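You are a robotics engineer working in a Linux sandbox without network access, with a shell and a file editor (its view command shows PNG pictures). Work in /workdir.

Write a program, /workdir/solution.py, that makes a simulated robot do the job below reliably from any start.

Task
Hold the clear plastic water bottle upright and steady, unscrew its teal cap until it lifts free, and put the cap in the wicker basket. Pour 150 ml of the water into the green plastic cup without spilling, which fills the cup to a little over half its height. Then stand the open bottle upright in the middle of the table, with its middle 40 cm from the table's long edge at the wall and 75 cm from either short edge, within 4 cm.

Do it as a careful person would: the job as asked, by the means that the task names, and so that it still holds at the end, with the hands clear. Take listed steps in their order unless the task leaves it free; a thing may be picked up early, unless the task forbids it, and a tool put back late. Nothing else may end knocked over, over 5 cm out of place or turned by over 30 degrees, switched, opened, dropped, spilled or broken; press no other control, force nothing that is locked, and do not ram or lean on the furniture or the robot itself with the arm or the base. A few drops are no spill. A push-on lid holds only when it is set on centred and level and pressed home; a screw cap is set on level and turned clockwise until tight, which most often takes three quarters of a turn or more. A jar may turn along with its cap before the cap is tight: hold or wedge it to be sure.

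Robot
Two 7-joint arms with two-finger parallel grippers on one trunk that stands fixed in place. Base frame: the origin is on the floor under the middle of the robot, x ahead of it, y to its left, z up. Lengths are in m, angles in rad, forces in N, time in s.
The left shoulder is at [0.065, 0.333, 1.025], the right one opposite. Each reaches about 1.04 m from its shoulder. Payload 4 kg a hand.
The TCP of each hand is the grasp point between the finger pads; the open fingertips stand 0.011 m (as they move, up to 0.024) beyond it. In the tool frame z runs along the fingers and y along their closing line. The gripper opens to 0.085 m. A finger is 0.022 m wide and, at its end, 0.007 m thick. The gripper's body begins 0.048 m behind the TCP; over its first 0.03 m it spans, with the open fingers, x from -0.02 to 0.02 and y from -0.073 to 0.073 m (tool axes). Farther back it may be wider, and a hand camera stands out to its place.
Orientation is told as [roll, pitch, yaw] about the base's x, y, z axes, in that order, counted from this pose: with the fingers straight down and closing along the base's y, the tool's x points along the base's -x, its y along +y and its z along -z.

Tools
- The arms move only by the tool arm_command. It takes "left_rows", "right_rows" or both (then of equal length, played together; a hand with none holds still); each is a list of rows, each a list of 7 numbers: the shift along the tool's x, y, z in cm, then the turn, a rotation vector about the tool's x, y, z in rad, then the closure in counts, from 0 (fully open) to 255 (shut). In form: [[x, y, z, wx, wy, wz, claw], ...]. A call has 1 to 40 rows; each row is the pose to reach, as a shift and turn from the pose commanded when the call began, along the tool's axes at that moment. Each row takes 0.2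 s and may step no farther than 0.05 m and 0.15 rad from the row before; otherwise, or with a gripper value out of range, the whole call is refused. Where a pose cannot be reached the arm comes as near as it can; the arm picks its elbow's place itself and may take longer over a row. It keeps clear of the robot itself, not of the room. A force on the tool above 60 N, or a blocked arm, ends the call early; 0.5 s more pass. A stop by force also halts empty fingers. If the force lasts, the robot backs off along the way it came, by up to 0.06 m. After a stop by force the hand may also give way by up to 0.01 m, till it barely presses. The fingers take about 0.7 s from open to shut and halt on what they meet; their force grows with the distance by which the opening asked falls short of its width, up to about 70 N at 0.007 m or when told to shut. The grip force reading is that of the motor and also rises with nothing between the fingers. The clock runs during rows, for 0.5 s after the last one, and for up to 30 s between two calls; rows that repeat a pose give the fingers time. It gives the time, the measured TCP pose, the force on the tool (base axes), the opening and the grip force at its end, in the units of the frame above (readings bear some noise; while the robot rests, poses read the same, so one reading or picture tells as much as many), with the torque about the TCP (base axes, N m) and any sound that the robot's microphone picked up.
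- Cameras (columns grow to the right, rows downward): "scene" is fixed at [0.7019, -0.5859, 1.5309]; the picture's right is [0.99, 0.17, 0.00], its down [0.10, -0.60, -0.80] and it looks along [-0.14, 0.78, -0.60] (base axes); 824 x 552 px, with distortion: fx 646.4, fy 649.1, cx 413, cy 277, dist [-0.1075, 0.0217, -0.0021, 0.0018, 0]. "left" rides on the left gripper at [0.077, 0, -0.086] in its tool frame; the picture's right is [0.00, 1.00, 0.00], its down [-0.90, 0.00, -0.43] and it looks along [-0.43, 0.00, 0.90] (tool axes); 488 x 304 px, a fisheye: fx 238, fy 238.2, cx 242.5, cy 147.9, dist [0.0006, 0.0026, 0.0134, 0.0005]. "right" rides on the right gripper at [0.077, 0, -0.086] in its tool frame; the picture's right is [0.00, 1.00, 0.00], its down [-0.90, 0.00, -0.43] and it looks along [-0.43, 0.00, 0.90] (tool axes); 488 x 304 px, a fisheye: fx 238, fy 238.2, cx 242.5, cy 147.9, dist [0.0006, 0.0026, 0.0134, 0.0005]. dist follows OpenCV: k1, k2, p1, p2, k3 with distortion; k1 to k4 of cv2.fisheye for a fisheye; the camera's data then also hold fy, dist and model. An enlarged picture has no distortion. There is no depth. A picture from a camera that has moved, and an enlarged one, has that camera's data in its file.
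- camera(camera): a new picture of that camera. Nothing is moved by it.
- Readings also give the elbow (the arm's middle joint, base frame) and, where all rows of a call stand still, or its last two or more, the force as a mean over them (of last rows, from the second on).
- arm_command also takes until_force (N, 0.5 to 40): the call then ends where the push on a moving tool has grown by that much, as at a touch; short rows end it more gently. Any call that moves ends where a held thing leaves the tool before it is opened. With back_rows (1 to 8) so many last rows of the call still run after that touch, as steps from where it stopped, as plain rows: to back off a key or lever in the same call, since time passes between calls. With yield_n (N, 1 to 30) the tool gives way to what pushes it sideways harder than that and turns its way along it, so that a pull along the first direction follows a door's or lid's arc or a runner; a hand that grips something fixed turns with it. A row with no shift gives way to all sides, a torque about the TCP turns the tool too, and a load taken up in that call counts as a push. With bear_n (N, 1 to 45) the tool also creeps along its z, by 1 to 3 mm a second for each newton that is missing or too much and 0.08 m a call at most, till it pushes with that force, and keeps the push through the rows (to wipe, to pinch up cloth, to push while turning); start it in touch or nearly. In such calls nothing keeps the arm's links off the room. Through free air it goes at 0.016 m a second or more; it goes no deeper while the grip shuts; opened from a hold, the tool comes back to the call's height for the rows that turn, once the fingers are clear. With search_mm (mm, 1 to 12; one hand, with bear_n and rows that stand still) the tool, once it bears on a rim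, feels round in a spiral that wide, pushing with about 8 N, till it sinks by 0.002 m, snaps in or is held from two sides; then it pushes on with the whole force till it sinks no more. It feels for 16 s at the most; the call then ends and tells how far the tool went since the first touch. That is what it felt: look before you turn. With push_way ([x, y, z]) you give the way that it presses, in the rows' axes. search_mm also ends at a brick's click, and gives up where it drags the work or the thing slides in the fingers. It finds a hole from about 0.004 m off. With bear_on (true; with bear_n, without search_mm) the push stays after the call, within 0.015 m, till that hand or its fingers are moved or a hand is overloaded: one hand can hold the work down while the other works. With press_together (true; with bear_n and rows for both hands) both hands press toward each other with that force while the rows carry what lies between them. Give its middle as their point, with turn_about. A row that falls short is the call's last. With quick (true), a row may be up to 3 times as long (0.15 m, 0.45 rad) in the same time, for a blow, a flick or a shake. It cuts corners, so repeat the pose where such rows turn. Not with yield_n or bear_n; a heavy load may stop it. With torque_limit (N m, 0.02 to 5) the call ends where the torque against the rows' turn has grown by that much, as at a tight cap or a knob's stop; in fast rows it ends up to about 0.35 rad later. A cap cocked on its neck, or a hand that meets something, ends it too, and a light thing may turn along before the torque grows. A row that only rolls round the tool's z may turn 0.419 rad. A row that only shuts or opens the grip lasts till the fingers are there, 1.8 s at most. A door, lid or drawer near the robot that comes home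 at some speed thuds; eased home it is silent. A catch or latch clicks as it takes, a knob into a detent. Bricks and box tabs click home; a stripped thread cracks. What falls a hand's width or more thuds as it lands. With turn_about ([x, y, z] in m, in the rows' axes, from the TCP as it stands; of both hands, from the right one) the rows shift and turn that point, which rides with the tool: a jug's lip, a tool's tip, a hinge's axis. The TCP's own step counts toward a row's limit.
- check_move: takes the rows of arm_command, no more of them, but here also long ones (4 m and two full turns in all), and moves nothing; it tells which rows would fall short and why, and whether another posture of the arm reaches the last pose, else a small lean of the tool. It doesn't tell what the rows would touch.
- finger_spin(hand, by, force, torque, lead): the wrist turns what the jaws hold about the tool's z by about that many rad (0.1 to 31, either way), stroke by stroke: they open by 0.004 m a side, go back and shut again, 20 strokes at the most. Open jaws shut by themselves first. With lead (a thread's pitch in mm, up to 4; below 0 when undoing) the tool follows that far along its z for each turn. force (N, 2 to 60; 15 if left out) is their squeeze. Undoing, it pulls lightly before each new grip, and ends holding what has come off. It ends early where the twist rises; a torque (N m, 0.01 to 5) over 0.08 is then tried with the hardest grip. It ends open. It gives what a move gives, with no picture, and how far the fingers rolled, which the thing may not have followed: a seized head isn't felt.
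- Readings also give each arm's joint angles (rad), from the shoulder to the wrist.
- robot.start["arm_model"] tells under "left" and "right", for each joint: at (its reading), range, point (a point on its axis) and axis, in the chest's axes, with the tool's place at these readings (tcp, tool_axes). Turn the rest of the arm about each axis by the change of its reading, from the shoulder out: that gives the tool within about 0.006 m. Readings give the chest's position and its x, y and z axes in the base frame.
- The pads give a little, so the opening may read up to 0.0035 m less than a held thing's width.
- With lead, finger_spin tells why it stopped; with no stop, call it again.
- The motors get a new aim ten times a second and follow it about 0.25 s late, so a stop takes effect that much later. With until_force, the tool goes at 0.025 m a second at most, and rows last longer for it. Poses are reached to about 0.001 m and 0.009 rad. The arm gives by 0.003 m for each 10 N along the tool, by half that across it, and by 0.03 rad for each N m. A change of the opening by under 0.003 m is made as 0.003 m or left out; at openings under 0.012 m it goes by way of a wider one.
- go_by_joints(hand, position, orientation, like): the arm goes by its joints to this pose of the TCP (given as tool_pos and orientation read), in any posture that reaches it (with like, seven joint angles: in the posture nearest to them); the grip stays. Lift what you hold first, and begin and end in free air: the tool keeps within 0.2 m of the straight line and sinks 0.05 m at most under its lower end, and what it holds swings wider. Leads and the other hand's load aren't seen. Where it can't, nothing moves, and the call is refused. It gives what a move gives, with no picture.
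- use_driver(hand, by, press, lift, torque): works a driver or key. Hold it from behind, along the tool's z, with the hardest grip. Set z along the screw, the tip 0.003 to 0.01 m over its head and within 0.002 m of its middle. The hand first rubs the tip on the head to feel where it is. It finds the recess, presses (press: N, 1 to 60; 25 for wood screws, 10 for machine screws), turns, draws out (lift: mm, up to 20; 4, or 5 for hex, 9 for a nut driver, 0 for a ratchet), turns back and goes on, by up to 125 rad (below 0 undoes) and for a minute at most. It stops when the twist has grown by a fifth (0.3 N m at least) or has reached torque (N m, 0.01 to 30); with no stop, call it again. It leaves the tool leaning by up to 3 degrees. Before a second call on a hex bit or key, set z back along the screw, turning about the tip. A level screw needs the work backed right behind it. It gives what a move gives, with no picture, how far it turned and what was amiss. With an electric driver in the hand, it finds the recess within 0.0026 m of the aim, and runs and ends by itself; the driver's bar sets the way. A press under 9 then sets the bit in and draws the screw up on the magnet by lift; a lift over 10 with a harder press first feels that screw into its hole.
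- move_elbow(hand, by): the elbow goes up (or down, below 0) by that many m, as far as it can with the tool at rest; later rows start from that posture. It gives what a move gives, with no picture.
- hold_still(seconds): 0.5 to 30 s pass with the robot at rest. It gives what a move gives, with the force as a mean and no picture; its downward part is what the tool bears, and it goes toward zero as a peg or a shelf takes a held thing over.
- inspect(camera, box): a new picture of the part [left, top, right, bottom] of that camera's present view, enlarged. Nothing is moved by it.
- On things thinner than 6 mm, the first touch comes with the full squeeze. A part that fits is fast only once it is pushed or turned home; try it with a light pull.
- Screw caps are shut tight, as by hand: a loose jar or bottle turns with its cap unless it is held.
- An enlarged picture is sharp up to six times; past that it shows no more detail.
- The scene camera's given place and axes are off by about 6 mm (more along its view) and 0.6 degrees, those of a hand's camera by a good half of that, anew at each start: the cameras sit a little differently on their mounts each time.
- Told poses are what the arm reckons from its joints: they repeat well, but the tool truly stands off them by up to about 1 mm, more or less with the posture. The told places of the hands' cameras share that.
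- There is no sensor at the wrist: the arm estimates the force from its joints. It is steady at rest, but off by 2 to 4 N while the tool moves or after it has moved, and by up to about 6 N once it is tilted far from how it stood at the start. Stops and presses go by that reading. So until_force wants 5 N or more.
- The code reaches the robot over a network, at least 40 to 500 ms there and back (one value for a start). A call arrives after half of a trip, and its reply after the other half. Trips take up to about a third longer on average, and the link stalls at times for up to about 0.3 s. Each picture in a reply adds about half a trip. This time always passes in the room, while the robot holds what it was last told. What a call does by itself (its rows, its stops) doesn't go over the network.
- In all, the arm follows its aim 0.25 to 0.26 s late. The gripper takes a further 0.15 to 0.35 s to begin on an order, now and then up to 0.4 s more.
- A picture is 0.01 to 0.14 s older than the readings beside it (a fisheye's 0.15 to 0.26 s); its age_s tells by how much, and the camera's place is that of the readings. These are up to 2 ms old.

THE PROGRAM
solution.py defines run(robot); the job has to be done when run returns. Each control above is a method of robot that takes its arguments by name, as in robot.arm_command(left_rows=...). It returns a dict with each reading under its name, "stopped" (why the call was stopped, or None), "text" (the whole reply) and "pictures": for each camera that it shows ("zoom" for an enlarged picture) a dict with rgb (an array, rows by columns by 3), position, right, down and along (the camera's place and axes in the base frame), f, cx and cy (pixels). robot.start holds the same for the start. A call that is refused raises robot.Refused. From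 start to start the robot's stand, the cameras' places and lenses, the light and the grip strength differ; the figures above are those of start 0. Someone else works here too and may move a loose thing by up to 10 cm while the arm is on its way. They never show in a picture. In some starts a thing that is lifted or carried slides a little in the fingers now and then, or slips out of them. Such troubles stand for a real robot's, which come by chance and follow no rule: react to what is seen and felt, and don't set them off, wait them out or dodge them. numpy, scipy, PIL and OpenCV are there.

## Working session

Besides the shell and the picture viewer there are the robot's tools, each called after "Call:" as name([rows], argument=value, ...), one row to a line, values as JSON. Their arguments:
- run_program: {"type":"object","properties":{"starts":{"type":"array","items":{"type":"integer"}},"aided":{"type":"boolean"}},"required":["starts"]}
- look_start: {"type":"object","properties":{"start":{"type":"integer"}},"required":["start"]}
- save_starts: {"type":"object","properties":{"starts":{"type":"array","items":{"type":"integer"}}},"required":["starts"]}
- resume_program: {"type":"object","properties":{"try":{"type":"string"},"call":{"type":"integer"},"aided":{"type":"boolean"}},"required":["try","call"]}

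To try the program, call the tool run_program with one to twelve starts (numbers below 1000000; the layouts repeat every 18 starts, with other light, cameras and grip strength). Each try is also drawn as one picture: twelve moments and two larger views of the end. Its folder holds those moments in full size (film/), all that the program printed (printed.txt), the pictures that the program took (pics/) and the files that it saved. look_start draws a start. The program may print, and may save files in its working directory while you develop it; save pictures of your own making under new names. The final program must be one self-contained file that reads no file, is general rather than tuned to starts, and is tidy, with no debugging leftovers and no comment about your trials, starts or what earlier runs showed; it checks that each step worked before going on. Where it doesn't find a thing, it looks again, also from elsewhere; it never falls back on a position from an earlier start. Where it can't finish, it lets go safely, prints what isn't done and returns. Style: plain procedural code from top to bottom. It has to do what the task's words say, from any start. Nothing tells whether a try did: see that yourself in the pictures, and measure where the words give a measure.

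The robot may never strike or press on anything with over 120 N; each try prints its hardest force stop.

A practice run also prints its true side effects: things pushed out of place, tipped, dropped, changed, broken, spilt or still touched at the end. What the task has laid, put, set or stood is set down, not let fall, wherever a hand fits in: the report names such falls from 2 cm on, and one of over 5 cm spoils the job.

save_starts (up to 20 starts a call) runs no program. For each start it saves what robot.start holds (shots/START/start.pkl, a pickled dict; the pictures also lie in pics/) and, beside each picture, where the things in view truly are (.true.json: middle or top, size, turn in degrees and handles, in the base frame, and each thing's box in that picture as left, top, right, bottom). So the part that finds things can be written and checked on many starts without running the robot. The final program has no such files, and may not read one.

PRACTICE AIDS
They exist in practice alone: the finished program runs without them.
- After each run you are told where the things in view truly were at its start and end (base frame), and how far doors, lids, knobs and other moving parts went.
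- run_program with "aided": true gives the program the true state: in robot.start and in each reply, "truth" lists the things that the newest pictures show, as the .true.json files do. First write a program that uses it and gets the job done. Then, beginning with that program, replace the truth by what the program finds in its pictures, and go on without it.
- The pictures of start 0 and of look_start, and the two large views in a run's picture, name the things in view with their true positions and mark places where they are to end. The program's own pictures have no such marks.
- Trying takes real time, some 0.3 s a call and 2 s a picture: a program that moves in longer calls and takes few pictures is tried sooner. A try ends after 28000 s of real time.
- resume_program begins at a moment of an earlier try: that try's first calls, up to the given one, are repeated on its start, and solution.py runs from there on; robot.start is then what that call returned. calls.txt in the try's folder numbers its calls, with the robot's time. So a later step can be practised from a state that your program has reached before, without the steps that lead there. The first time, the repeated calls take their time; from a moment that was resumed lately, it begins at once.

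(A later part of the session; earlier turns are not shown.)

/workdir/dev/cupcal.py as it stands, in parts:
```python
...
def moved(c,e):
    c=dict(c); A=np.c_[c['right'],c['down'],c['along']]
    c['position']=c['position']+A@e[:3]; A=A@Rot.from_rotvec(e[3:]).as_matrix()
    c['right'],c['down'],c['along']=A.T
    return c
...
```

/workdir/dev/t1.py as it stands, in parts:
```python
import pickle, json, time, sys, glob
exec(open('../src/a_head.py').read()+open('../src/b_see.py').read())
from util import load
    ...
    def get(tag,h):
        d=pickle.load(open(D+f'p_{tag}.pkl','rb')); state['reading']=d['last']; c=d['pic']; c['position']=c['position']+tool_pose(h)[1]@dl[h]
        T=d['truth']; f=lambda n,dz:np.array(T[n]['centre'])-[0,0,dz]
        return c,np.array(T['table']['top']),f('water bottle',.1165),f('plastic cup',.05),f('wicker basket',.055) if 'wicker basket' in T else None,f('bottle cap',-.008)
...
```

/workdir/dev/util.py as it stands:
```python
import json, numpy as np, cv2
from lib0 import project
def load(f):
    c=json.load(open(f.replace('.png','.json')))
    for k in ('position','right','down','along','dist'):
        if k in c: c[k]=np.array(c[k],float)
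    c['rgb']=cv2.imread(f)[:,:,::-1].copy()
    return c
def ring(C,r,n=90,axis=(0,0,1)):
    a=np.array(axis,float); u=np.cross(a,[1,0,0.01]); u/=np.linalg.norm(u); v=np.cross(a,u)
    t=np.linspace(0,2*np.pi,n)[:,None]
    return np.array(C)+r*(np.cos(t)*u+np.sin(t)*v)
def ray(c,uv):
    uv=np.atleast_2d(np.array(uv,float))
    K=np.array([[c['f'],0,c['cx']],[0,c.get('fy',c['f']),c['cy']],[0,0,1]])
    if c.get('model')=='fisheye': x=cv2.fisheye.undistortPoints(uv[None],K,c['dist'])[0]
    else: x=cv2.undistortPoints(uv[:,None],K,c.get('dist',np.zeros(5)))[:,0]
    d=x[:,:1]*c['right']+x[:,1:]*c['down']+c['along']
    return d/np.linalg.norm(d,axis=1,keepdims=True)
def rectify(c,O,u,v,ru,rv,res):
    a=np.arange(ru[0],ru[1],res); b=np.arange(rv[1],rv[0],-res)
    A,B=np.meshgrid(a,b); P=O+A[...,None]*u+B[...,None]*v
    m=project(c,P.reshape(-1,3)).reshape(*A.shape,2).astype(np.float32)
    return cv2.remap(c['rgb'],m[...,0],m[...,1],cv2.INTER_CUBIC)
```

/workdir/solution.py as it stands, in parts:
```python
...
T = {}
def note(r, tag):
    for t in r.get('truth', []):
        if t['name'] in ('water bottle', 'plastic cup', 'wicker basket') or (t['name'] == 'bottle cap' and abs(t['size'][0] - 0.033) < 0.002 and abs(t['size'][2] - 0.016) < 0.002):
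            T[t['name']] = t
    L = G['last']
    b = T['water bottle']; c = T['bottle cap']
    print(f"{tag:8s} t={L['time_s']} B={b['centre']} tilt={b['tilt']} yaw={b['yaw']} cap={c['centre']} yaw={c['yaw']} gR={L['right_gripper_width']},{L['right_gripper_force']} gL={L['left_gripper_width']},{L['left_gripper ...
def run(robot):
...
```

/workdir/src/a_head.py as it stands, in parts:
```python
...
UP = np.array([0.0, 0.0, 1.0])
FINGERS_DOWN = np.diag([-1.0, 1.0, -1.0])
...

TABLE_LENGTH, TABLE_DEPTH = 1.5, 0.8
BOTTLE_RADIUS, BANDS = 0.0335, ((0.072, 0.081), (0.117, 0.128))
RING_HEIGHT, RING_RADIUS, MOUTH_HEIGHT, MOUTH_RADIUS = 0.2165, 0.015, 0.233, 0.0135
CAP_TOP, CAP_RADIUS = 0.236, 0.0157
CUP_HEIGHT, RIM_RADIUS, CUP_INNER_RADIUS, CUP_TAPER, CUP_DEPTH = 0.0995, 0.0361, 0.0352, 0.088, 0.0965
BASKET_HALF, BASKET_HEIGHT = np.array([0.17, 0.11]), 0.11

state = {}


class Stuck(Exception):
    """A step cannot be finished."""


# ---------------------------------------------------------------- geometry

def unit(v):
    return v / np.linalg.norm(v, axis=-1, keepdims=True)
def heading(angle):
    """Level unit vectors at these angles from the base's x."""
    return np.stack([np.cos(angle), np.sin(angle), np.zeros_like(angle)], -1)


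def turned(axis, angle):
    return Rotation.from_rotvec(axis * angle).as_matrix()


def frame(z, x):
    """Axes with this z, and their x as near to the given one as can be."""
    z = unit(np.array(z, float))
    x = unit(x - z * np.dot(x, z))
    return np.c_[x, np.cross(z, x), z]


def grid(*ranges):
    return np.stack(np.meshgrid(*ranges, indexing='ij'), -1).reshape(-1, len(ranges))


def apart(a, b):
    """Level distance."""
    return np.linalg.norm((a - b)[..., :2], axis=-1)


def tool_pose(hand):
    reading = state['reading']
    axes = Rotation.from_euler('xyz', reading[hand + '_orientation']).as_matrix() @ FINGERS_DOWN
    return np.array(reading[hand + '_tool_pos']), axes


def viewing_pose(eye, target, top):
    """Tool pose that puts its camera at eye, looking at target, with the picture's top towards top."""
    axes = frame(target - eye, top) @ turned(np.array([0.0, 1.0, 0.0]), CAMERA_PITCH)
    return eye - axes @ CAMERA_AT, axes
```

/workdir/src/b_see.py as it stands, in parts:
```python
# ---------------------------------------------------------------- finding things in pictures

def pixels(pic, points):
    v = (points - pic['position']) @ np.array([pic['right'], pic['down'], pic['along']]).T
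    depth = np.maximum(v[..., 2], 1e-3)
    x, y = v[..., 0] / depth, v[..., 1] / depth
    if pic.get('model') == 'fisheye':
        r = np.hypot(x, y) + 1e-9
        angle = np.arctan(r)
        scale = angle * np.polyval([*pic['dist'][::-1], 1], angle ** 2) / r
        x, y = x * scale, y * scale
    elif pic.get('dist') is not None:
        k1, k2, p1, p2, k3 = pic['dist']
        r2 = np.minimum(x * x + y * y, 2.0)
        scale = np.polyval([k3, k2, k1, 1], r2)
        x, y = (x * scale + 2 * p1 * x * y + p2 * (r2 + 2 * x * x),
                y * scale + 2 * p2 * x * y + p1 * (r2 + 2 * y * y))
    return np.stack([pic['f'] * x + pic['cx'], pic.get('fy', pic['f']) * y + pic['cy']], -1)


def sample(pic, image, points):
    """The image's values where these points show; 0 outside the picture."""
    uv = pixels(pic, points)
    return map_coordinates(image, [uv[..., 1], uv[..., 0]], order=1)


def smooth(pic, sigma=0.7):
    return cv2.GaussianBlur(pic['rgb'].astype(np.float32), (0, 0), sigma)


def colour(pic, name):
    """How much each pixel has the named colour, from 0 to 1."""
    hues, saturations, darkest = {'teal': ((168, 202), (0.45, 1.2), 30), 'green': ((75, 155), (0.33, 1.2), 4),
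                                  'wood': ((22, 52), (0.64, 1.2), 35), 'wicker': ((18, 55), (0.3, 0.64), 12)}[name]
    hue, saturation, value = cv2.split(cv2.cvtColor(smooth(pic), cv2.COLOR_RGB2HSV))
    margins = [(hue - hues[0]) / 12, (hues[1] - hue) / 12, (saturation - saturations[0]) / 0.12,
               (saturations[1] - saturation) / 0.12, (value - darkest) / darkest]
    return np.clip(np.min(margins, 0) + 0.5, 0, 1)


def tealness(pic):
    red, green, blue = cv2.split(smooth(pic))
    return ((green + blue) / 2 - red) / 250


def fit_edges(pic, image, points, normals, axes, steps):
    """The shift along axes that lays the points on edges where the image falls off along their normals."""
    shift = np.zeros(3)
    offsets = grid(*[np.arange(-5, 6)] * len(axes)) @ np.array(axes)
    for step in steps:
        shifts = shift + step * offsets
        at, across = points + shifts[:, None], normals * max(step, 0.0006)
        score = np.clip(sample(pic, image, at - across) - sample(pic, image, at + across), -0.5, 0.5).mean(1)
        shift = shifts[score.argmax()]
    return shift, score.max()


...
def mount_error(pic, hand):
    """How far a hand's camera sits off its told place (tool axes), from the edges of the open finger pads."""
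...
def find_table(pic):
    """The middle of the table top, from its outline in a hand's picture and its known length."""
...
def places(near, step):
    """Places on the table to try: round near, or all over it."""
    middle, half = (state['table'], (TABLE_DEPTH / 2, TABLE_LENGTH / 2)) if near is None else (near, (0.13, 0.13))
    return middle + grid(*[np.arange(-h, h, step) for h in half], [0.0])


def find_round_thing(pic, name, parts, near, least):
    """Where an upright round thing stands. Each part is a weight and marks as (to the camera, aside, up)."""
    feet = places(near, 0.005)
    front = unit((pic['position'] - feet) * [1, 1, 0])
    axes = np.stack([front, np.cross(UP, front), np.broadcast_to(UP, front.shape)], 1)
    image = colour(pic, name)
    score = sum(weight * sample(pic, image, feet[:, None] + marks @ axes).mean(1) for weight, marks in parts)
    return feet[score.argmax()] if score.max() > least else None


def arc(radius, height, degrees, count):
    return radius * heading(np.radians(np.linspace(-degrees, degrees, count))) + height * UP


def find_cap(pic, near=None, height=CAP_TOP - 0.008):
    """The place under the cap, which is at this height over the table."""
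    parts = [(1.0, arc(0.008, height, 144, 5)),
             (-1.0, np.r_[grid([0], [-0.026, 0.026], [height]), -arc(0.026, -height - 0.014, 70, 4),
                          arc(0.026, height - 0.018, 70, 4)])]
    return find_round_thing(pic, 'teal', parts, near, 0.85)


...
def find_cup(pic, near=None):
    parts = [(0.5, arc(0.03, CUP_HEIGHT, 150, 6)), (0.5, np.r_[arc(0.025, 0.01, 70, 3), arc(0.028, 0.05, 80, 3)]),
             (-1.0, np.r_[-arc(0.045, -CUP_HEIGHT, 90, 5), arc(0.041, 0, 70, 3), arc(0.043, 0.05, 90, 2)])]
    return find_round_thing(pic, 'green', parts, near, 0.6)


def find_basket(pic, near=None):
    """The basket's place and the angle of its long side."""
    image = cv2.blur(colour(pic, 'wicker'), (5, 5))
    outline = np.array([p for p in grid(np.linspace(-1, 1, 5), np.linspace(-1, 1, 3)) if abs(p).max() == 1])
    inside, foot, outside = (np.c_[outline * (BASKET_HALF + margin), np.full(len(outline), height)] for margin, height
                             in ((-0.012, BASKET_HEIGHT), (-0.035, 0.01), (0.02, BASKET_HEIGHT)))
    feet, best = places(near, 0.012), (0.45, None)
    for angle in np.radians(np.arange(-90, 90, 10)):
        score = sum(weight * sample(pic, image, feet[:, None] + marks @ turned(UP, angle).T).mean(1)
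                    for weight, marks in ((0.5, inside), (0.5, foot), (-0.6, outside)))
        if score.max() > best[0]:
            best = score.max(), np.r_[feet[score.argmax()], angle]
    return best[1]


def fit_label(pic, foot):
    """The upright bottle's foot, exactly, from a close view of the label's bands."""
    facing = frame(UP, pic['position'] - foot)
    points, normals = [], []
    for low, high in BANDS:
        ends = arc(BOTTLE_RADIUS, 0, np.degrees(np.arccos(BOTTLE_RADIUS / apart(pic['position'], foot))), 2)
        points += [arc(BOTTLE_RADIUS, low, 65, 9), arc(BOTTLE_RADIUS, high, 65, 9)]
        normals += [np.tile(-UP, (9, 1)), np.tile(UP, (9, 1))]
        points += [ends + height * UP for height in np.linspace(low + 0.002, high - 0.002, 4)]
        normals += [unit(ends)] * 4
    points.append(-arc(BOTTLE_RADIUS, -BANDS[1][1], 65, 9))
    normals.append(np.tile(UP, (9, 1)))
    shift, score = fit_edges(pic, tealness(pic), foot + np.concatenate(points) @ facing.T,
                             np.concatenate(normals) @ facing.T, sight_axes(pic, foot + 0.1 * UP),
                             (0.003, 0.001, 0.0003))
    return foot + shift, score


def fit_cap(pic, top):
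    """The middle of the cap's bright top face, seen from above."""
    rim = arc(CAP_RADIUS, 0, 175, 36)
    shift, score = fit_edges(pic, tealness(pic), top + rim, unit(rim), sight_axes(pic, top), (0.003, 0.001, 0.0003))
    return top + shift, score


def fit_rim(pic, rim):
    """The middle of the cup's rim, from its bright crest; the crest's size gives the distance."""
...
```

```bash
cd /workdir/src; python3 - <<'EOF'
s=open('b_see.py').read()
s=s.replace("""    return feet[score.argmax()] if score.max() > least else None
""","""    best = (score > score.max() - 0.03) & (apart(feet, feet[score.argmax()]) < 0.03)
    return feet[best].mean(0) if score.max() > least else None
""")
a=s.index("def find_basket"); b=s.index("def fit_label")
s=s[:a]+'''def find_basket(pic, near=None):
    """The basket's place and the angle of its long side. Parts out of view or behind the fingers don't count."""
    wicker = cv2.blur(colour(pic, 'wicker'), (5, 5))
    shown = np.maximum(wicker, 1 - colour(pic, 'finger'))
    outline = np.array([p for p in grid(np.linspace(-1, 1, 5), np.linspace(-1, 1, 3)) if abs(p).max() == 1])
    inside, foot, outside = (np.c_[outline * (BASKET_HALF + margin), np.full(len(outline), height)] for margin, height
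                             in ((-0.012, BASKET_HEIGHT), (-0.035, 0.01), (0.02, BASKET_HEIGHT)))
    parts = ((wicker - 0.6 * shown, np.r_[inside, foot]), (0.15 * shown - 0.5 * wicker, outside))
    feet, best = places(near, 0.012), (0.17, None)
    for angle in np.radians(np.arange(-90, 90, 10)):
        score = sum(sample(pic, image, feet[:, None] + marks @ turned(UP, angle).T).mean(1) for image, marks in parts)
        if score.max() > best[0]:
            best = score.max(), np.r_[feet[score.argmax()], angle]
    return best[1]


'''+s[b:]
s=s.replace("""    hues, saturations, darkest = {'teal': ((168, 202), (0.45, 1.2), 30), 'green': ((75, 155), (0.33, 1.2), 4),
                                  'wood': ((22, 52), (0.64, 1.2), 35), 'wicker': ((18, 55), (0.3, 0.64), 12)}[name]
    hue, saturation, value = cv2.split(cv2.cvtColor(smooth(pic), cv2.COLOR_RGB2HSV))
    margins = [(hue - hues[0]) / 12, (hues[1] - hue) / 12, (saturation - saturations[0]) / 0.12,
               (saturations[1] - saturation) / 0.12, (value - darkest) / darkest]
    return np.clip(np.min(margins, 0) + 0.5, 0, 1)
""","""    hsv = cv2.cvtColor(smooth(pic), cv2.COLOR_RGB2HSV)
    low, high = np.array(COLOURS[name], np.float32)
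    return np.clip((np.minimum(hsv - low, high - hsv) / np.float32([12, 0.12, 8])).min(2) + 0.5, 0, 1)
""")
s=s.rstrip()+'''


def fit_ring(pic):
    """The place of the bottle's neck ring in the right hand's axes; it lies in the plane between the pads."""
    tcp, axes = tool_pose('right')
    out = np.tile(np.roll(arc(1, 0, 172, 24), 1, axis=1), (2, 1))
    points = state['ring'] + out * np.repeat(RING_RADII, 24)[:, None]
    shift, score = fit_edges(pic, tealness(pic), tcp + points @ axes.T, out * np.repeat([-1, 1], 24)[:, None] @ axes.T,
                             axes.T[[0, 2]], (0.002, 0.0007, 0.0003), first_reach=22)
    return state['ring'] + axes.T @ shift, score


def water_in_cup(pic, rim):
    """Millilitres in the cup, from where the far wall's green gives way to the water's grey; 0 if none shows."""
    red, green, blue = cv2.split(smooth(pic, 1.0))
    image = np.clip((green - red) / (red + green + blue + 10), 0, 0.22)
    far_side = arc(1, 0, 65, 27) @ frame(UP, rim - pic['position']).T
    depths = np.arange(0.015, CUP_DEPTH, 0.0002)[:, None, None]
    wall = rim + (CUP_INNER_RADIUS - CUP_TAPER * depths) * far_side - depths * UP
    sight = pic['position'] - wall
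    shown = apart(wall + sight * depths / sight[..., 2:], rim) < CUP_INNER_RADIUS - 0.0015
    profile = np.array([np.median(row[ok]) for row, ok in zip(sample(pic, image, wall), shown) if ok.sum() > 8])
    step = np.convolve(profile, np.repeat([-1, 1], 8) / 8, 'valid')
    if step.max() < 0.05:
        return 0.0
    depth = depths[step.argmax() + 8].item() - 0.0001
    top, bottom = CUP_INNER_RADIUS - CUP_TAPER * depth, CUP_INNER_RADIUS - CUP_TAPER * CUP_DEPTH
    return 1e6 * np.pi / 3 * (CUP_DEPTH - depth) * (top * top + top * bottom + bottom * bottom)


'''
s=s.replace("""def fit_edges(pic, image, points, normals, axes, steps):""","""def fit_edges(pic, image, points, normals, axes, steps, first_reach=5):""")
s=s.replace("""    offsets = grid(*[np.arange(-5, 6)] * len(axes)) @ np.array(axes)
    for step in steps:
        shifts = shift + step * offsets
""","""    for step, reach in zip(steps, (first_reach, 5, 5)):
        shifts = shift + step * grid(*[np.arange(-reach, reach + 1)] * len(axes)) @ axes
""")
open('b_see.py','w').write(s)
s=open('a_head.py').read()
s=s.replace("RING_HEIGHT, RING_RADIUS, MOUTH_HEIGHT, MOUTH_RADIUS = 0.2165, 0.015, 0.233, 0.0135","RING_HEIGHT, RING_RADII, MOUTH_HEIGHT, MOUTH_RADIUS = 0.2165, (0.0125, 0.016), 0.233, 0.0125")
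s=s.replace("0.236, 0.0157","0.236, 0.016")
s=s.replace("""
TABLE_LENGTH""","""SHOULDERS = {'left': np.array([0.065, 0.333, 1.025]), 'right': np.array([0.065, -0.333, 1.025])}
WRIST_TO_TCP = 0.31

TABLE_LENGTH""",1)
s=s.replace("""
state = {}
""","""
# Lowest and highest hue (degrees), saturation and value.
COLOURS = {'teal': ((168, 0.45, 30), (202, 2, 999)), 'green': ((75, 0.33, 4), (155, 2, 999)),
           'wood': ((22, 0.64, 35), (52, 2, 999)), 'wicker': ((18, 0.3, 12), (55, 0.64, 999)),
           'finger': ((-99, -1, -99), (999, 0.3, 55))}

GRIP_HEIGHT = 0.10
WANTED_ML = 150

state = {}
""")
s=s.replace('''    """A step cannot be finished."""
''','''    """A step cannot be finished."""


class Slipped(Stuck):
    """What a hand held has left its fingers."""
''')
open('a_head.py','w').write(s)
EOF
cat > c_move.py <<'EOF'
# ---------------------------------------------------------------- moving and looking

def reading(hand, name):
    return state['reading'][hand + '_' + name]


def play(robot, hand, rows, **options):
    """Runs rows of shift (m) and turn in the tool's axes. Tells whether a force or torque ended them."""
    rows = [[*(100 * np.array(row[:3], float)).tolist(), *map(float, row[3:]), state['claw'][hand]] for row in rows]
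    state['reading'] = robot.arm_command(**{hand + '_rows': rows}, **options)
    stopped = state['reading']['stopped']
    if stopped and 'left the tool' in stopped:
        raise Slipped(f'the {hand} hand lost its hold')
    if stopped and not options:
        raise Stuck(f'the {hand} arm was {stopped}')
    return bool(stopped)


def follow(robot, hand, poses, **options):
    for first in range(0, len(poses), 40):
        tcp, axes = tool_pose(hand)
        rows = [[*axes.T @ (p - tcp), *Rotation.from_matrix(axes.T @ a).as_rotvec()] for p, a in poses[first:first + 40]]
        if play(robot, hand, rows, **options):
            return True
    return False


def line(start, end, step, turn, ease=True):
    """Poses from start to end, at most step and turn apart."""
    rotation = Rotation.from_matrix(end[1] @ start[1].T).as_rotvec()
    length = max(np.linalg.norm(end[0] - start[0]) / step, np.linalg.norm(rotation) / turn, 0.1)
    shares = np.linspace(0, 1, int(np.ceil(length * (1.5 if ease else 1))) + 1)[1:]
    shares = shares ** 2 * (3 - 2 * shares) if ease else shares
    return [(start[0] + s * (end[0] - start[0]), turned(rotation, s) @ start[1]) for s in shares]


def move(robot, hand, position, axes=None, step=0.04, turn=0.13, within=0.01):
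    start = tool_pose(hand)
    follow(robot, hand, line(start, (position, start[1] if axes is None else axes), step, turn))
    if np.linalg.norm(tool_pose(hand)[0] - position) > within:
        raise Stuck(f'the {hand} hand cannot reach {np.round(position, 2)}')


def rise(robot, hand, height, **options):
    """Straight up, till the TCP is at least this high over the table."""
    tcp = tool_pose(hand)[0]
    if tcp[2] < state['table'][2] + height - 0.002:
        move(robot, hand, np.r_[tcp[:2], state['table'][2] + height], **options)


def feel_down(robot, hand, way, force):
    """Lowers the hand by this much at most, and tells whether it touched something."""
    tcp, axes = tool_pose(hand)
    return follow(robot, hand, line((tcp, axes), (tcp - way * UP, axes), 0.003, 1, ease=False), until_force=force)


def roll(robot, hand, angle):
    for _ in range(2):
        play(robot, hand, [[0, 0, 0, 0, 0, a] for a in np.linspace(0, angle / 2, 6)[1:]])


def grip(robot, hand, claw):
    """Sets the closure and gives the grip force. Letting go on purpose is no slip."""
    state['claw'][hand] = int(claw)
    state['reading'] = robot.arm_command(**{hand + '_rows': [[0, 0, 0, 0, 0, 0, int(claw)]] * 2})
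    return reading(hand, 'gripper_force')


def wait(robot, seconds):
    state['reading'] = robot.hold_still(seconds=seconds)


def change_posture(robot, hand, position, axes, like):
    with warnings.catch_warnings():
        warnings.simplefilter('ignore')
        orientation = Rotation.from_matrix(axes @ FINGERS_DOWN).as_euler('xyz')
    state['reading'] = robot.go_by_joints(hand=hand, position=np.array(position, float).tolist(),
                                          orientation=orientation.tolist(), like=like)
    if state['reading']['stopped']:
        error = Slipped if 'left the tool' in state['reading']['stopped'] else Stuck
        raise error(f"the {hand} arm was {state['reading']['stopped']}")


def corrected(pic, camera):
    if camera not in state['mount']:
        return pic
    return dict(pic, position=np.array(pic['position']) + tool_pose(camera)[1] @ state['mount'][camera])


def look(robot, camera):
    return corrected(robot.camera(camera=camera)['pictures'][camera], camera)


def zoom(robot, camera, pic, point, half):
    """An enlarged picture of what lies within half of this point, as pic shows it."""
    size = np.array(pic['rgb'].shape[1::-1])
    reach = min(half * pic['f'] / np.linalg.norm(point - pic['position']), size[1] / 2)
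    middle = np.clip(pixels(pic, point), reach, size - reach)
    reply = robot.inspect(camera=camera, box=[int(v) for v in (*middle - reach, *middle + reach)])
    return dict(corrected(reply['pictures']['zoom'], camera), time=reply['time_s'])


def survey_view(robot, aside=0.0):
    """Takes the left hand up to where its camera overlooks the table, and gives the picture."""
    if 'table' in state:
        rise(robot, 'left', 0.33, within=0.1)
    eye = np.array([0.40, 0.2 + aside, 1.44])
    change_posture(robot, 'left', *viewing_pose(eye, eye + [0.32, -aside / 2, -0.65], np.array([1.0, 0, 1])),
                   like=[0.5, -0.3, -0.1, 1.6, 0.3, 1.2, -0.6])
    return look(robot, 'left')


def search(robot, name, find, pic, near=None):
    """Finds a thing in this picture; failing that, in new ones from other places."""
    found = find(pic, near)
    for aside in (0.0, 0.12, -0.12):
        if found is None:
            found = find(survey_view(robot, aside))
        if found is None and aside == 0:
            found = find(look(robot, 'scene'))
    if found is None:
        raise Stuck(f'the {name} is nowhere to be seen')
    return found


# ---------------------------------------------------------------- where there is room

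def in_basket(points):
    """Places in the basket's own axes."""
    return (points - state['basket'][:3]) @ turned(UP, state['basket'][3])


def room_for_hand(feet, along):
    """The gap to cup and basket of the right hand that holds the bottle at these feet, its fingers along."""
    room = np.inf
    for back, radius in ((0.0, 0.058), (0.04, 0.073), (0.1, 0.073), (0.16, 0.073), (0.24, 0.055), (0.32, 0.055)):
        points = feet - back * along
        beyond = abs(in_basket(points)[..., :2]) - BASKET_HALF
        to_basket = np.linalg.norm(np.maximum(beyond, 0), axis=-1) + np.minimum(beyond.max(-1), 0)
        room = np.minimum(room, np.minimum(to_basket, apart(points, state['cup']) - RIM_RADIUS) - radius)
    return room


def right_reaches(feet, along):
    wrist = apart(feet - WRIST_TO_TCP * along, SHOULDERS['right'])
    return (wrist > 0.275) & (wrist < 0.69)


def left_reaches(points):
    """Whether the left hand gets there with its fingers straight down."""
    return np.linalg.norm(points + WRIST_TO_TCP * UP - SHOULDERS['left'], axis=-1) < 0.693


def best_hold(feet, cost):
    """Of these places for the bottle, the best one, and the way that the right fingers point there."""
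    yaws = np.radians(np.arange(-40, 71, 5))
    feet, along = feet[:, None], heading(yaws)
    total = cost[:, None] + 0.03 * abs(yaws - 0.3) - 3 * np.minimum(room_for_hand(feet, along), 0.03)
    total += ~(right_reaches(feet, along) & right_reaches(feet - 0.12 * along, along))
    place, yaw = np.unravel_index(total.argmin(), total.shape)
    return feet[place, 0], along[yaw]


EOF
cat > d_steps.py <<'EOF'
# ---------------------------------------------------------------- the table and what is on it

def survey(robot):
    """Checks the hands' cameras against their fingers, then finds the table, bottle, cup and basket."""
    for hand in ('left', 'right'):
        if reading(hand, 'gripper_width') < 0.083:
            grip(robot, hand, 0)
        error = mount_error(look(robot, hand), hand)
        if error is None:
            roll(robot, hand, -0.8)
            error = mount_error(look(robot, hand), hand)
        state['mount'][hand] = np.zeros(3) if error is None else error
    for aside in (0.0, -0.12, 0.12):
        pic = survey_view(robot, aside)
        table = find_table(pic)
        if table is not None:
            break
    else:
        raise Stuck('the edges of the table are nowhere to be seen')
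    state['table'] = table
    for name, find in (('bottle', find_bottle), ('cup', find_cup), ('basket', find_basket)):
        state[name] = search(robot, name, find, pic)
    change_posture(robot, 'right', [0.49, 0.0, table[2] + 0.37], frame(heading(0.2), UP),
                   like=[0.6, 0.4, -0.4, 2.4, -0.6, -1.4, 0.3])


# ---------------------------------------------------------------- holding and carrying the bottle

def holds_bottle():
    return reading('right', 'gripper_force') > 3 and reading('right', 'gripper_width') > 0.055


def squeeze_bottle(robot, wanted=20.5):
    """Closes on the bottle firmly, but short of crushing it. Small changes of closure go by way of a wider one."""
    claw = 66
    for _ in range(5):
        if claw < state['claw']['right'] + 9:
            grip(robot, 'right', min(claw, state['claw']['right']) - 10)
        force = grip(robot, 'right', claw)
        if wanted - 1.5 < force < wanted + 2:
            break
        claw += int(np.clip(round((wanted - force) / 1.7), -8, 8))
    if not holds_bottle():
        raise Slipped('the right hand closed on nothing')
    state['ring'] = np.array([RING_HEIGHT - GRIP_HEIGHT, 0, 0])


def centre_on_bottle(robot):
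    """Puts the open right hand exactly round the bottle that stands between its fingers, if it does."""
    tcp, axes = tool_pose('right')
    foot, score = fit_label(look(robot, 'right'), np.r_[tcp[:2], state['table'][2]])
    if score < 0.03 or abs(foot[2] - state['table'][2]) > 0.008:
        return False
    state['bottle'] = np.r_[foot[:2], state['table'][2]]
    move(robot, 'right', state['bottle'] + GRIP_HEIGHT * UP, frame(axes[:, 2] * [1, 1, 0], UP), step=0.01)
    return True


def approach_bottle(robot):
    """Brings the open right hand round the bottle, looking on the way. Gives up if the bottle has moved."""
    foot, along = best_hold(state['bottle'][None], np.zeros(1))
    axes = frame(along, UP)
    rise(robot, 'right', 0.32, within=0.05)
    move(robot, 'right', foot - 0.12 * along + 0.32 * UP, axes, within=0.04)
    for back, height in ((0.12, 0.17), (0.07, GRIP_HEIGHT)):
        move(robot, 'right', foot - back * along + height * UP, axes, within=0.04)
        pic = look(robot, 'right')
        state['bottle'] = search(robot, 'bottle', find_bottle, pic, foot)
        seen, score = fit_label(pic, state['bottle'])
        if apart(state['bottle'], foot) > 0.03 or score < 0.025:
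            return False
        foot = state['bottle'] = seen
        state['cup'] = next(c for c in (find_cup(pic, state['cup']), state['cup']) if c is not None)
    state['table'][2] = foot[2]
    move(robot, 'right', foot - 0.06 * along + GRIP_HEIGHT * UP, step=0.015)
    move(robot, 'right', foot + GRIP_HEIGHT * UP, step=0.015)
    return True


def take_bottle(robot):
    """Grips the standing bottle anew with the right hand, which may be round it already."""
    grip(robot, 'right', 0)
    near = apart(tool_pose('right')[0], state['bottle']) < 0.02
    for _ in range(5):
        if (near or approach_bottle(robot)) and centre_on_bottle(robot):
            return squeeze_bottle(robot)
        near = False
    raise Stuck('the right hand did not get round the bottle')


def carry_bottle(robot, foot, along):
    """Carries the bottle upright to over this place: just clear of the table, or over cup and basket."""
    start, end = tool_pose('right'), (foot + GRIP_HEIGHT * UP, frame(along, UP))
    free = all(room_for_hand(p, a[:, 2]) > 0.01 for p, a in line(start, end, 0.02, 0.1))
    lift = 0.02 if free else BASKET_HEIGHT + 0.035
    rise(robot, 'right', GRIP_HEIGHT + lift, step=0.02, within=0.03)
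    move(robot, 'right', end[0] + lift * UP, end[1], step=0.025, turn=0.08, within=0.03)
    if not holds_bottle():
        raise Slipped('the bottle has left the right hand')


def set_bottle_down(robot):
    tcp = tool_pose('right')[0]
    foot = np.r_[tcp[:2], state['table'][2]]
    if tcp[2] > foot[2] + GRIP_HEIGHT + 0.05:
        move(robot, 'right', foot + (GRIP_HEIGHT + 0.045) * UP, step=0.02)
    if not feel_down(robot, 'right', tool_pose('right')[0][2] - foot[2] - GRIP_HEIGHT + 0.02, 5):
        raise Stuck('the bottle did not meet the table')
    state['bottle'] = foot


# ---------------------------------------------------------------- the cap

def holds_cap():
    return state['claw']['left'] == 255 and 0.012 < reading('left', 'gripper_width') < 0.04


def left_hand_over_table(robot):
    """Readies the left hand, fingers down, with its wrist in the middle of its travel."""
    rise(robot, 'left', 0.33, within=0.1)
    change_posture(robot, 'left', [0.45, 0.25, state['table'][2] + 0.42], frame(-UP, heading(0.0)),
                   like=[0.6, 0.3, 0.45, 1.1, -0.15, 1.8, -0.25])


def bring_bottle_in_reach(robot):
    """Stands the bottle, in the right hand, where the left hand can come down on its cap."""
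    if not holds_bottle():
        take_bottle(robot)
    if left_reaches(state['bottle'] + (CAP_TOP + 0.06) * UP):
        return
    feet = places(None, 0.01)
    feet = feet[left_reaches(feet + (CAP_TOP + 0.068) * UP) & (feet[:, 0] > state['table'][0] - TABLE_DEPTH / 2 + 0.11)]
    carry_bottle(robot, *best_hold(feet, apart(feet, state['bottle'])))
    set_bottle_down(robot)
    take_bottle(robot)


def sight_cap(robot):
    """The top of the cap, seen from above from two opposite sides; the wrist is then wound up for the turn."""
    top = state['bottle'] + CAP_TOP * UP
    left_hand_over_table(robot)
    move(robot, 'left', top + 0.06 * UP, within=0.02)
    seen = []
    for turn in (0, np.pi):
        if turn:
            roll(robot, 'left', turn)
        top, score = fit_cap(zoom(robot, 'left', look(robot, 'left'), top, 0.04), top)
        if score < 0.12:
            return None
        seen.append(top)
    return np.mean(seen, 0)


def twist_cap_off(robot, top, press):
    """Grips the cap and gives it most of a turn. Tells whether it then lifts free."""
    axes = frame(-UP, tool_pose('left')[1][:, 0])
    grip(robot, 'left', 100)
    move(robot, 'left', top + 0.03 * UP, axes, step=0.01)
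    move(robot, 'left', top + 0.01 * UP, axes, step=0.005)
    grip(robot, 'left', 255)
    if not holds_cap():
        return False
    play(robot, 'left', [[0, 0, press, 0, 0, 0]] * 2)
    slack = reading('left', 'moment')[2]
    play(robot, 'left', [[0, 0, 0, 0, 0, -a] for a in np.linspace(0.04, 0.56, 14)])
    if abs(reading('left', 'moment')[2] - slack) > 0.42:
        return False
    play(robot, 'left', [[0, 0, -press, 0, 0, 0]])
    for _ in range(2):
        play(robot, 'left', [[0, 0, -0.004 * a / (2 * np.pi), 0, 0, -a] for a in np.linspace(0.2, 2.6, 13)])
    if not play(robot, 'left', [[0, 0, -z, 0, 0, 0] for z in np.linspace(0.002, 0.014, 7)], until_force=9):
        return holds_cap()
    return False


def unscrew_cap(robot):
    """Takes the cap off while the right hand holds the bottle. Pressing down helps to keep the bottle from turning."""
    for press in (0.003, 0.005, 0.005, 0.007):
        bring_bottle_in_reach(robot)
        top = sight_cap(robot)
        if top is not None and twist_cap_off(robot, top, press):
            state['capped'] = False
            rise(robot, 'left', CAP_TOP + 0.06, step=0.015, within=0.03)
            return roll(robot, 'left', 2.6)
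        grip(robot, 'left', 0)
        rise(robot, 'left', CAP_TOP + 0.06, within=0.03)
        take_bottle(robot)
    raise Stuck('the cap does not come off')


def lay_cap_in_basket(robot):
    """Sets the held cap down on the basket's floor, looking for the basket again on the way."""
    for _ in range(4):
        foot, lengthwise = state['basket'][:3], heading(state['basket'][3])
        spot = foot - 0.04 * lengthwise
        move(robot, 'left', *viewing_pose(foot + [-0.06, 0, 0.42], foot + [-0.04, 0, 0], heading(0.0)), within=0.05)
        state['basket'] = search(robot, 'basket', find_basket, look(robot, 'left'), foot)
        if apart(state['basket'][:3], foot) > 0.025:
            continue
        foot, lengthwise = state['basket'][:3], heading(state['basket'][3])
        spot = foot - 0.04 * lengthwise
        move(robot, 'left', spot + 0.17 * UP, frame(-UP, lengthwise), within=0.03)
        seen = find_basket(look(robot, 'left'), foot)
        if seen is not None and abs(in_basket(seen[:3])[1]) < 0.025 and abs(in_basket(seen[:3])[0]) < 0.06:
            break
    else:
        raise Stuck('the basket does not stay in place')
    move(robot, 'left', spot + 0.06 * UP, step=0.02)
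    if not feel_down(robot, 'left', 0.05, 6):
        raise Stuck("the cap did not meet the basket's floor")
    grip(robot, 'left', 110)
    rise(robot, 'left', 0.18, within=0.03)
    grip(robot, 'left', 0)


def stow_cap(robot):
    lay_cap_in_basket(robot)
    cap = find_cap(look(robot, 'left'), state['basket'][:3], 0.018)
    if cap is None or (abs(in_basket(cap)[:2]) > BASKET_HALF).any():
        raise Stuck('the cap is not in the basket')


# ---------------------------------------------------------------- pouring

def pouring_way():
    """The way that the right fingers point while pouring; the bottle's mouth tips to their left."""
    yaws = np.radians(np.arange(-40, 71, 5))
    along = heading(yaws)
    feet = state['cup'] - 0.125 * np.cross(UP, along)
    cost = abs(yaws - 0.25) + 9 * ~(right_reaches(feet, along) & right_reaches(feet - 0.03 * along, along))
    return along[(cost + 9 * (room_for_hand(feet, along) < 0.005)).argmin()]


def watch_cup(robot, along):
    """Sets the left camera opposite the bottle, looking down into the cup. Gives its picture."""
    toward = turned(UP, np.radians(105)) @ along
    target = state['cup'] + 0.08 * UP
    eye = target + 0.32 * (np.cos(np.radians(59)) * toward + np.sin(np.radians(59)) * UP)
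    position, axes = viewing_pose(eye, target, turned(UP, np.radians(-70)) @ toward)
    move(robot, 'left', position + 0.08 * toward + 0.06 * UP, axes, within=0.06)
    move(robot, 'left', position, axes, within=0.04)
    return look(robot, 'left')


def left_hand_aside(robot):
    rise(robot, 'left', 0.3, within=0.1)
    move(robot, 'left', np.array([0.45, 0.33, state['table'][2] + 0.42]), frame(-UP, heading(0.0)), within=0.1)


def beside_cup(along, tilt):
    """The right hand's pose, high beside the cup, with the bottle tipped towards it by this many degrees."""
    return (state['cup'] - 0.125 * np.cross(UP, along) + 0.17 * UP, turned(-along, np.radians(tilt)) @ frame(along, UP))


def pouring_pose(along, rim, tilt):
    """The right hand's pose with the bottle's lip over the cup's middle, and shoulder and foot clear."""
    angle, ahead = np.radians(tilt), np.cross(UP, along)
    axes = turned(-along, angle) @ frame(along, UP)
    over = max(0.015, 0.015 + 0.045 / np.tan(angle), 0.07 + MOUTH_HEIGHT * np.cos(angle) - CUP_HEIGHT)
    mouth = rim + 0.005 * ahead + over * UP + MOUTH_RADIUS * (np.sin(angle) * UP - np.cos(angle) * ahead)
    return mouth - axes @ (state['ring'] + [MOUTH_HEIGHT - RING_HEIGHT, 0, 0]), axes


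def tip(robot, along, rim, tilts):
    follow(robot, 'right', [pouring_pose(along, rim, tilt) for tilt in tilts])


def line_up_with_cup(robot):
    """Brings the tipped bottle over the cup. Gives the fingers' way, the rim and the left camera's picture."""
    for _ in range(4):
        left_hand_aside(robot)
        along, cup = pouring_way(), state['cup']
        carry_bottle(robot, beside_cup(along, 0)[0] - 0.17 * UP, along)
        pic = watch_cup(robot, along)
        state['cup'] = search(robot, 'cup', find_cup, pic, cup)
        if apart(state['cup'], cup) > 0.025:
            continue
        rim, fit = fit_rim(zoom(robot, 'left', pic, state['cup'] + 0.11 * UP, 0.07), state['cup'] + CUP_HEIGHT * UP)
        state['cup'] = np.r_[rim[:2], state['table'][2]]
        move(robot, 'right', *beside_cup(along, 0), step=0.02, within=0.02)
        move(robot, 'right', *beside_cup(along, 62), turn=0.07)
        ring, score = fit_ring(zoom(robot, 'left', pic, tool_pose('right')[0] + tool_pose('right')[1] @ state['ring'], 0.06))
        state['ring'] = ring
        move(robot, 'right', *pouring_pose(along, rim, 70), step=0.012, turn=0.04)
        close = zoom(robot, 'left', pic, rim + 0.012 * UP, 0.07)
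        state['ring'], score = fit_ring(close)
        again, fit = fit_rim(close, rim)
        if fit > 0.4 and apart(again, rim) < 0.005 and score > 0.03:
            return along, rim, pic
        stand_upright(robot, along)
    raise Stuck('the bottle cannot be lined up with the cup')


def stand_upright(robot, along):
    move(robot, 'right', *beside_cup(along, 62), step=0.012, turn=0.04, within=0.03)
    move(robot, 'right', *beside_cup(along, 0), turn=0.07, within=0.03)


def pour(robot):
    along, rim, pic = line_up_with_cup(robot)
    gauge = lambda: zoom(robot, 'left', pic, rim - 0.005 * UP, 0.055)
    tip(robot, along, rim, np.linspace(70, 75, 5))
    tilt, volume, flow, then = 75, 0.0, 0.0, state['reading']['time_s']
    while tilt < 110:
        close = gauge()
        now = water_in_cup(close, rim)
        period = close['time'] - then
        flow = max((now - volume) / period, 0) if volume else 12.0 * (now > 0)
        volume, then = now, close['time']
        if volume + flow * (0.6 + 1.0 * period) > WANTED_ML - 5:
            break
        wanted = np.clip((WANTED_ML - volume) / 4, 6, 14)
        tilt += np.clip(0.08 * (wanted - flow) + 0.03 * flow * period, -1.5, 1.0)
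        tip(robot, along, rim, [tilt])
    for _ in range(5):
        tip(robot, along, rim, [tilt - 3, tilt - 6, tilt - 7])
        wait(robot, 3)
        volume = water_in_cup(gauge(), rim)
        if volume > WANTED_ML - 5:
            break
        tilt += (WANTED_ML - volume) / 30
        tip(robot, along, rim, [*np.linspace(tilt - 7, tilt, 7)[1:], *[tilt] * 3])
    tip(robot, along, rim, np.linspace(tilt - 7, 70, 8))
    wait(robot, 2)
    stand_upright(robot, along)
    state['poured'] = water_in_cup(gauge(), rim)
    left_hand_aside(robot)


# ---------------------------------------------------------------- the whole job

def stand_bottle_in_the_middle(robot):
    feet = state['table'] + grid(*[np.arange(-0.02, 0.021, 0.01)] * 2, [0.0])
    feet = feet[apart(feet, state['table']) < 0.023]
    foot, along = best_hold(feet, apart(feet, state['table']))
    carry_bottle(robot, foot, along)
    set_bottle_down(robot)
    grip(robot, 'right', 0)
    move(robot, 'right', tool_pose('right')[0] - 0.12 * along, step=0.02, within=0.05)
    pic = look(robot, 'right')
    state['bottle'] = search(robot, 'bottle', find_bottle, pic, foot)
    rise(robot, 'right', 0.3, within=0.1)


def run(robot):
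    state.clear()
    state.update(reading=robot.start, claw={'left': 0, 'right': 0}, mount={}, capped=True)
    try:
        for step in (survey, unscrew_cap, stow_cap, pour, stand_bottle_in_the_middle):
            step(robot)
    except (Stuck, robot.Refused) as why:
        print('Not done:', step.__name__, why)
EOF
cat > z_debug.py <<'EOF'


# ---- debug harness (not part of the program)
import pickle as _pk, time as _time
np.set_printoptions(precision=4, suppress=True, linewidth=200)
_T = {}
_N = [0]
def _truth(r):
    for t in r.get('truth', []) or []:
        if t['name'] in ('water bottle', 'plastic cup', 'wicker basket') or (t['name'] == 'bottle cap' and abs(t['size'][0] - 0.033) < 0.002 and abs(t['size'][2] - 0.016) < 0.002):
            old = _T.get(t['name'])
            if old and t['name'] in ('plastic cup', 'wicker basket') and np.linalg.norm(np.subtract(old['centre'], t['centre'])) > 0.003:
                print('   !!MOVED', t['name'], old['centre'], t['centre'], t['yaw'])
            _T[t['name']] = t
def _tr():
    if 'water bottle' not in _T: return ''
    b = _T['water bottle']; p, R = tool_pose('right')
    return f" B={b['centre']} tilt={b['tilt']} yaw={b['yaw']} inR={np.round(1000 * R.T @ (np.array(b['centre']) - p))} cap={_T.get('bottle cap', {}).get('centre')}"
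class _Robot:
    def __init__(s, r): s.r = r; s.start = r.start; s.Refused = r.Refused
    def __getattr__(s, n):
        def call(**k):
            r = getattr(s.r, n)(**k); _truth(r); _N[0] += 1
            heard = [l for l in r['text'].split('\n') if l.startswith('heard')]
            if n in ('arm_command', 'go_by_joints', 'hold_still'):
                h = 'left' if 'left_rows' in k or k.get('hand') == 'left' else 'right'
                state['reading'] = r
                print(f"  #{_N[0]} {r['time_s']} {n[:3]} {h[0]} n={len(k.get(h + '_rows', []))} p={r[h + '_tool_pos']} c={state['claw'][h]} w={r[h + '_gripper_width']} g={r[h + '_gripper_force']} F={r.get(h + '_mean force', r[h + '_ft_force'])} Mz={r[h + '_moment'][2]} q={np.round(r[h + '_joint angles'], 1).tolist()}{_tr()}", heard or '', (r['stopped'] or '')[:75])
            return r
        return call
def _wrap(name, save=False):
    f = globals()[name]
    def g(*a, **k):
        t = _time.process_time()
        if not save: print(f'>> {name}')
        out = f(*a, **k)
        if save:
            print(f'  #{_N[0]} {name} -> {out} cpu={_time.process_time() - t:.2f}')
            _pk.dump({'args': a, 'kw': k, 'out': out, 'state': {x: y for x, y in state.items() if x != 'reading'}, 'reading': {x: y for x, y in state['reading'].items() if x not in ('pictures', 'arm_model')}, 'truth': dict(_T)}, open(f'd_{_N[0]:03d}_{name}.pkl', 'wb'))
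        return out
    g.__name__ = name
    globals()[name] = g
for _n in ('mount_error', 'find_table', 'find_bottle', 'find_cap', 'find_cup', 'find_basket', 'fit_label', 'fit_cap', 'fit_rim', 'fit_ring', 'water_in_cup'): _wrap(_n, True)
for _n in ('survey', 'take_bottle', 'approach_bottle', 'carry_bottle', 'set_bottle_down', 'sight_cap', 'twist_cap_off', 'stow_cap', 'line_up_with_cup', 'stand_upright', 'pour', 'stand_bottle_in_the_middle', 'pick_up_cap'):
    if _n in globals(): _wrap(_n)
_run = run
def run(robot):
    _T.clear(); _N[0] = 0; _truth(robot.start)
    _run(_Robot(robot))
    print('END', {k: v for k, v in state.items() if k in ('poured', 'table', 'bottle', 'cup')})
EOF
cat > build.sh <<'EOF'
cd /workdir/src
if [ "$1" = clean ]; then cat a_head.py b_see.py c_move.py d_steps.py > ../solution.py; else cat a_head.py b_see.py c_move.py d_steps.py z_debug.py > ../solution.py; fi
python3 -m py_compile ../solution.py && echo built
EOF
sh build.sh; cd ../dev; python3 t1.py | cut -c1-150 | tail -n 52
```

```text
built
13 [-2.4  2.6  2.2] [1.  0.4 1.4] scene [  0. -10.   0.] [ 3.3 -5.   0. ] [  4. -16.   0.] 1.4
14 [2.4 1.2 3.6] [-2.6  0.8  9. ] scene [-5.   4.1 -0. ] [-10.    7.5   0. ] None 1.5
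15 [-6.  -1.4  4.8] [-4.   1.   7.6] scene [ 0.3  7.  -0. ] [-3.3  6.7  0. ] None 1.5
16 [-3.2 -0.8  7. ] [ 2.6  4.4 -0.3] scene [-5.  -7.5 -0. ] [-2.5  0.   0. ] [-20. -16.   0.] 1.8
17 [-6.4 -2.2  5. ] [-1.   0.2 -3.4] scene [ 0.3  6.8 -0. ] [-5. 10.  0.] [16.  8.  0.] 1.6
18 [-1.4  1.8 12.3] [ 4.   2.2 -1.1] scene [25. 10.  0.] [20. 10.  0.] [28. 20.  0.] 1.4
19 [-0.2  0.6 -0.8] [-3.2  1.2  7.6] scene [5. 5. 0.] [0. 0. 0.] None 1.4
1 table [-8.7  8.3  5. ] [-6.   3.8  5.5] [1.3 8.3 5. ] [-16.7  -7.7   5. ] [0.6 0.3 0.8 0. ]
   ready [-1.3  0.1  0. ] [-6.4 -3.2  8. ] 0.03 [26. -7.  0.]
   pre0 [ 0.8 -3.2  0. ] [-3.3 -1.4  0.8] 0.07 [ 5.  -2.5  0. ]
   near0 [ 0.8 -0.7  0. ] [-1.2 -0.7  0.2] 0.1 None
   at0 None [-0.9 -1.7  1.3] 0.07 None
   gripped None [ 1.2 -0.6  0.1] 0.06 None
   carried None [ 1.4 -1.2 -1.2] 0.06 None
   end [-1.7  1.8  0. ] [-0.9 -0.3 -0. ] 0.07 None
   basket0 [38.  2.  0.] None
   left [-58.   2.   0.] None
   wait [-34.   2.   0.] [5. 0. 0.]
   view None [5. 0. 0.]
   tilted None [5. 0. 0.]
   cap [ 1.3 -1.2  0.3] 0.36 [ 3.4 -1.2  3.7]
   rim [-0.7 -0.2  0.4] 0.84
2 table [ -2.2 -10.5   9.2] [ 0.3 -0.5  9.7] [ 7.8 -0.5  9.2] [-10.2 -14.5   9.2] [0.6 0.3 0.8 0. ]
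   ready [0.2 1.2 0. ] [-6.1 -2.7  8.2] 0.02 [5.  2.5 0. ]
   pre0 [0.8 1.8 0. ] [-2.9 -0.2  2.8] 0.05 [ 6.7 -3.3  0. ]
   near0 [0.8 1.8 0. ] [-1.7  1.3  0.5] 0.09 None
   at0 None [-1.  -0.7  1.4] 0.07 None
   gripped None [ 1.3  0.9 -0.4] 0.04 None
   carried None [ 0.8  0.4 -1.2] 0.04 [ 7.5 -5.   0. ]
   end [0.8 1.8 0. ] [-0.9  1.2  0.1] 0.06 None
   basket0 [38.  2.  0.] None
   left [26.  2.  0.] None
   wait [-46. -10.   0.] [  5. -10.   0.]
   view None [ 5. -5.  0.]
   tilted None [ 2.5 -5.   0. ]
   cap [0.4 1.  0.2] 0.34 [1.6 1.5 1.3]
   rim [-1.3 -1.6  2.1] 0.83
3 table [-4.4 14.   6.8] [-2.3  4.8  7.3] [0.6 9.  6.8] None [0.6 0.4 0.8 0. ]
   ready [1.8 3.3 0. ] [-7.1 -3.2 10.1] 0.03 [10.  0.  0.]
   pre0 [0.8 1.8 0. ] [-3.4 -0.5  3.7] 0.06 [ 6.3 -1.2  0. ]
   near0 [0.8 1.8 0. ] [-0.8  0.1  1.4] 0.09 None
   at0 None [-0.6 -0.2  2.4] 0.07 None
   gripped None [0.6 0.3 1.3] 0.04 None
   carried None [-1.3 -1.8  3.6] 0.03 [ 5.  -1.7  0. ]
   end [0.8 1.8 0. ] [-0.7  0.2  1.2] 0.07 None
   basket0 [122.   2.   0.] None
   left [-58.   2.   0.] None
   wait [-34.   2.   0.] [7.5 5.  0. ]
   view None [7.5 0.  0. ]
   tilted None [ 5.  -2.5  0. ]
   cap [1.4 0.3 0.5] 0.31 [3.  1.2 2.8]
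   rim [ 1.8  0.5 -0.3] 0.83
```

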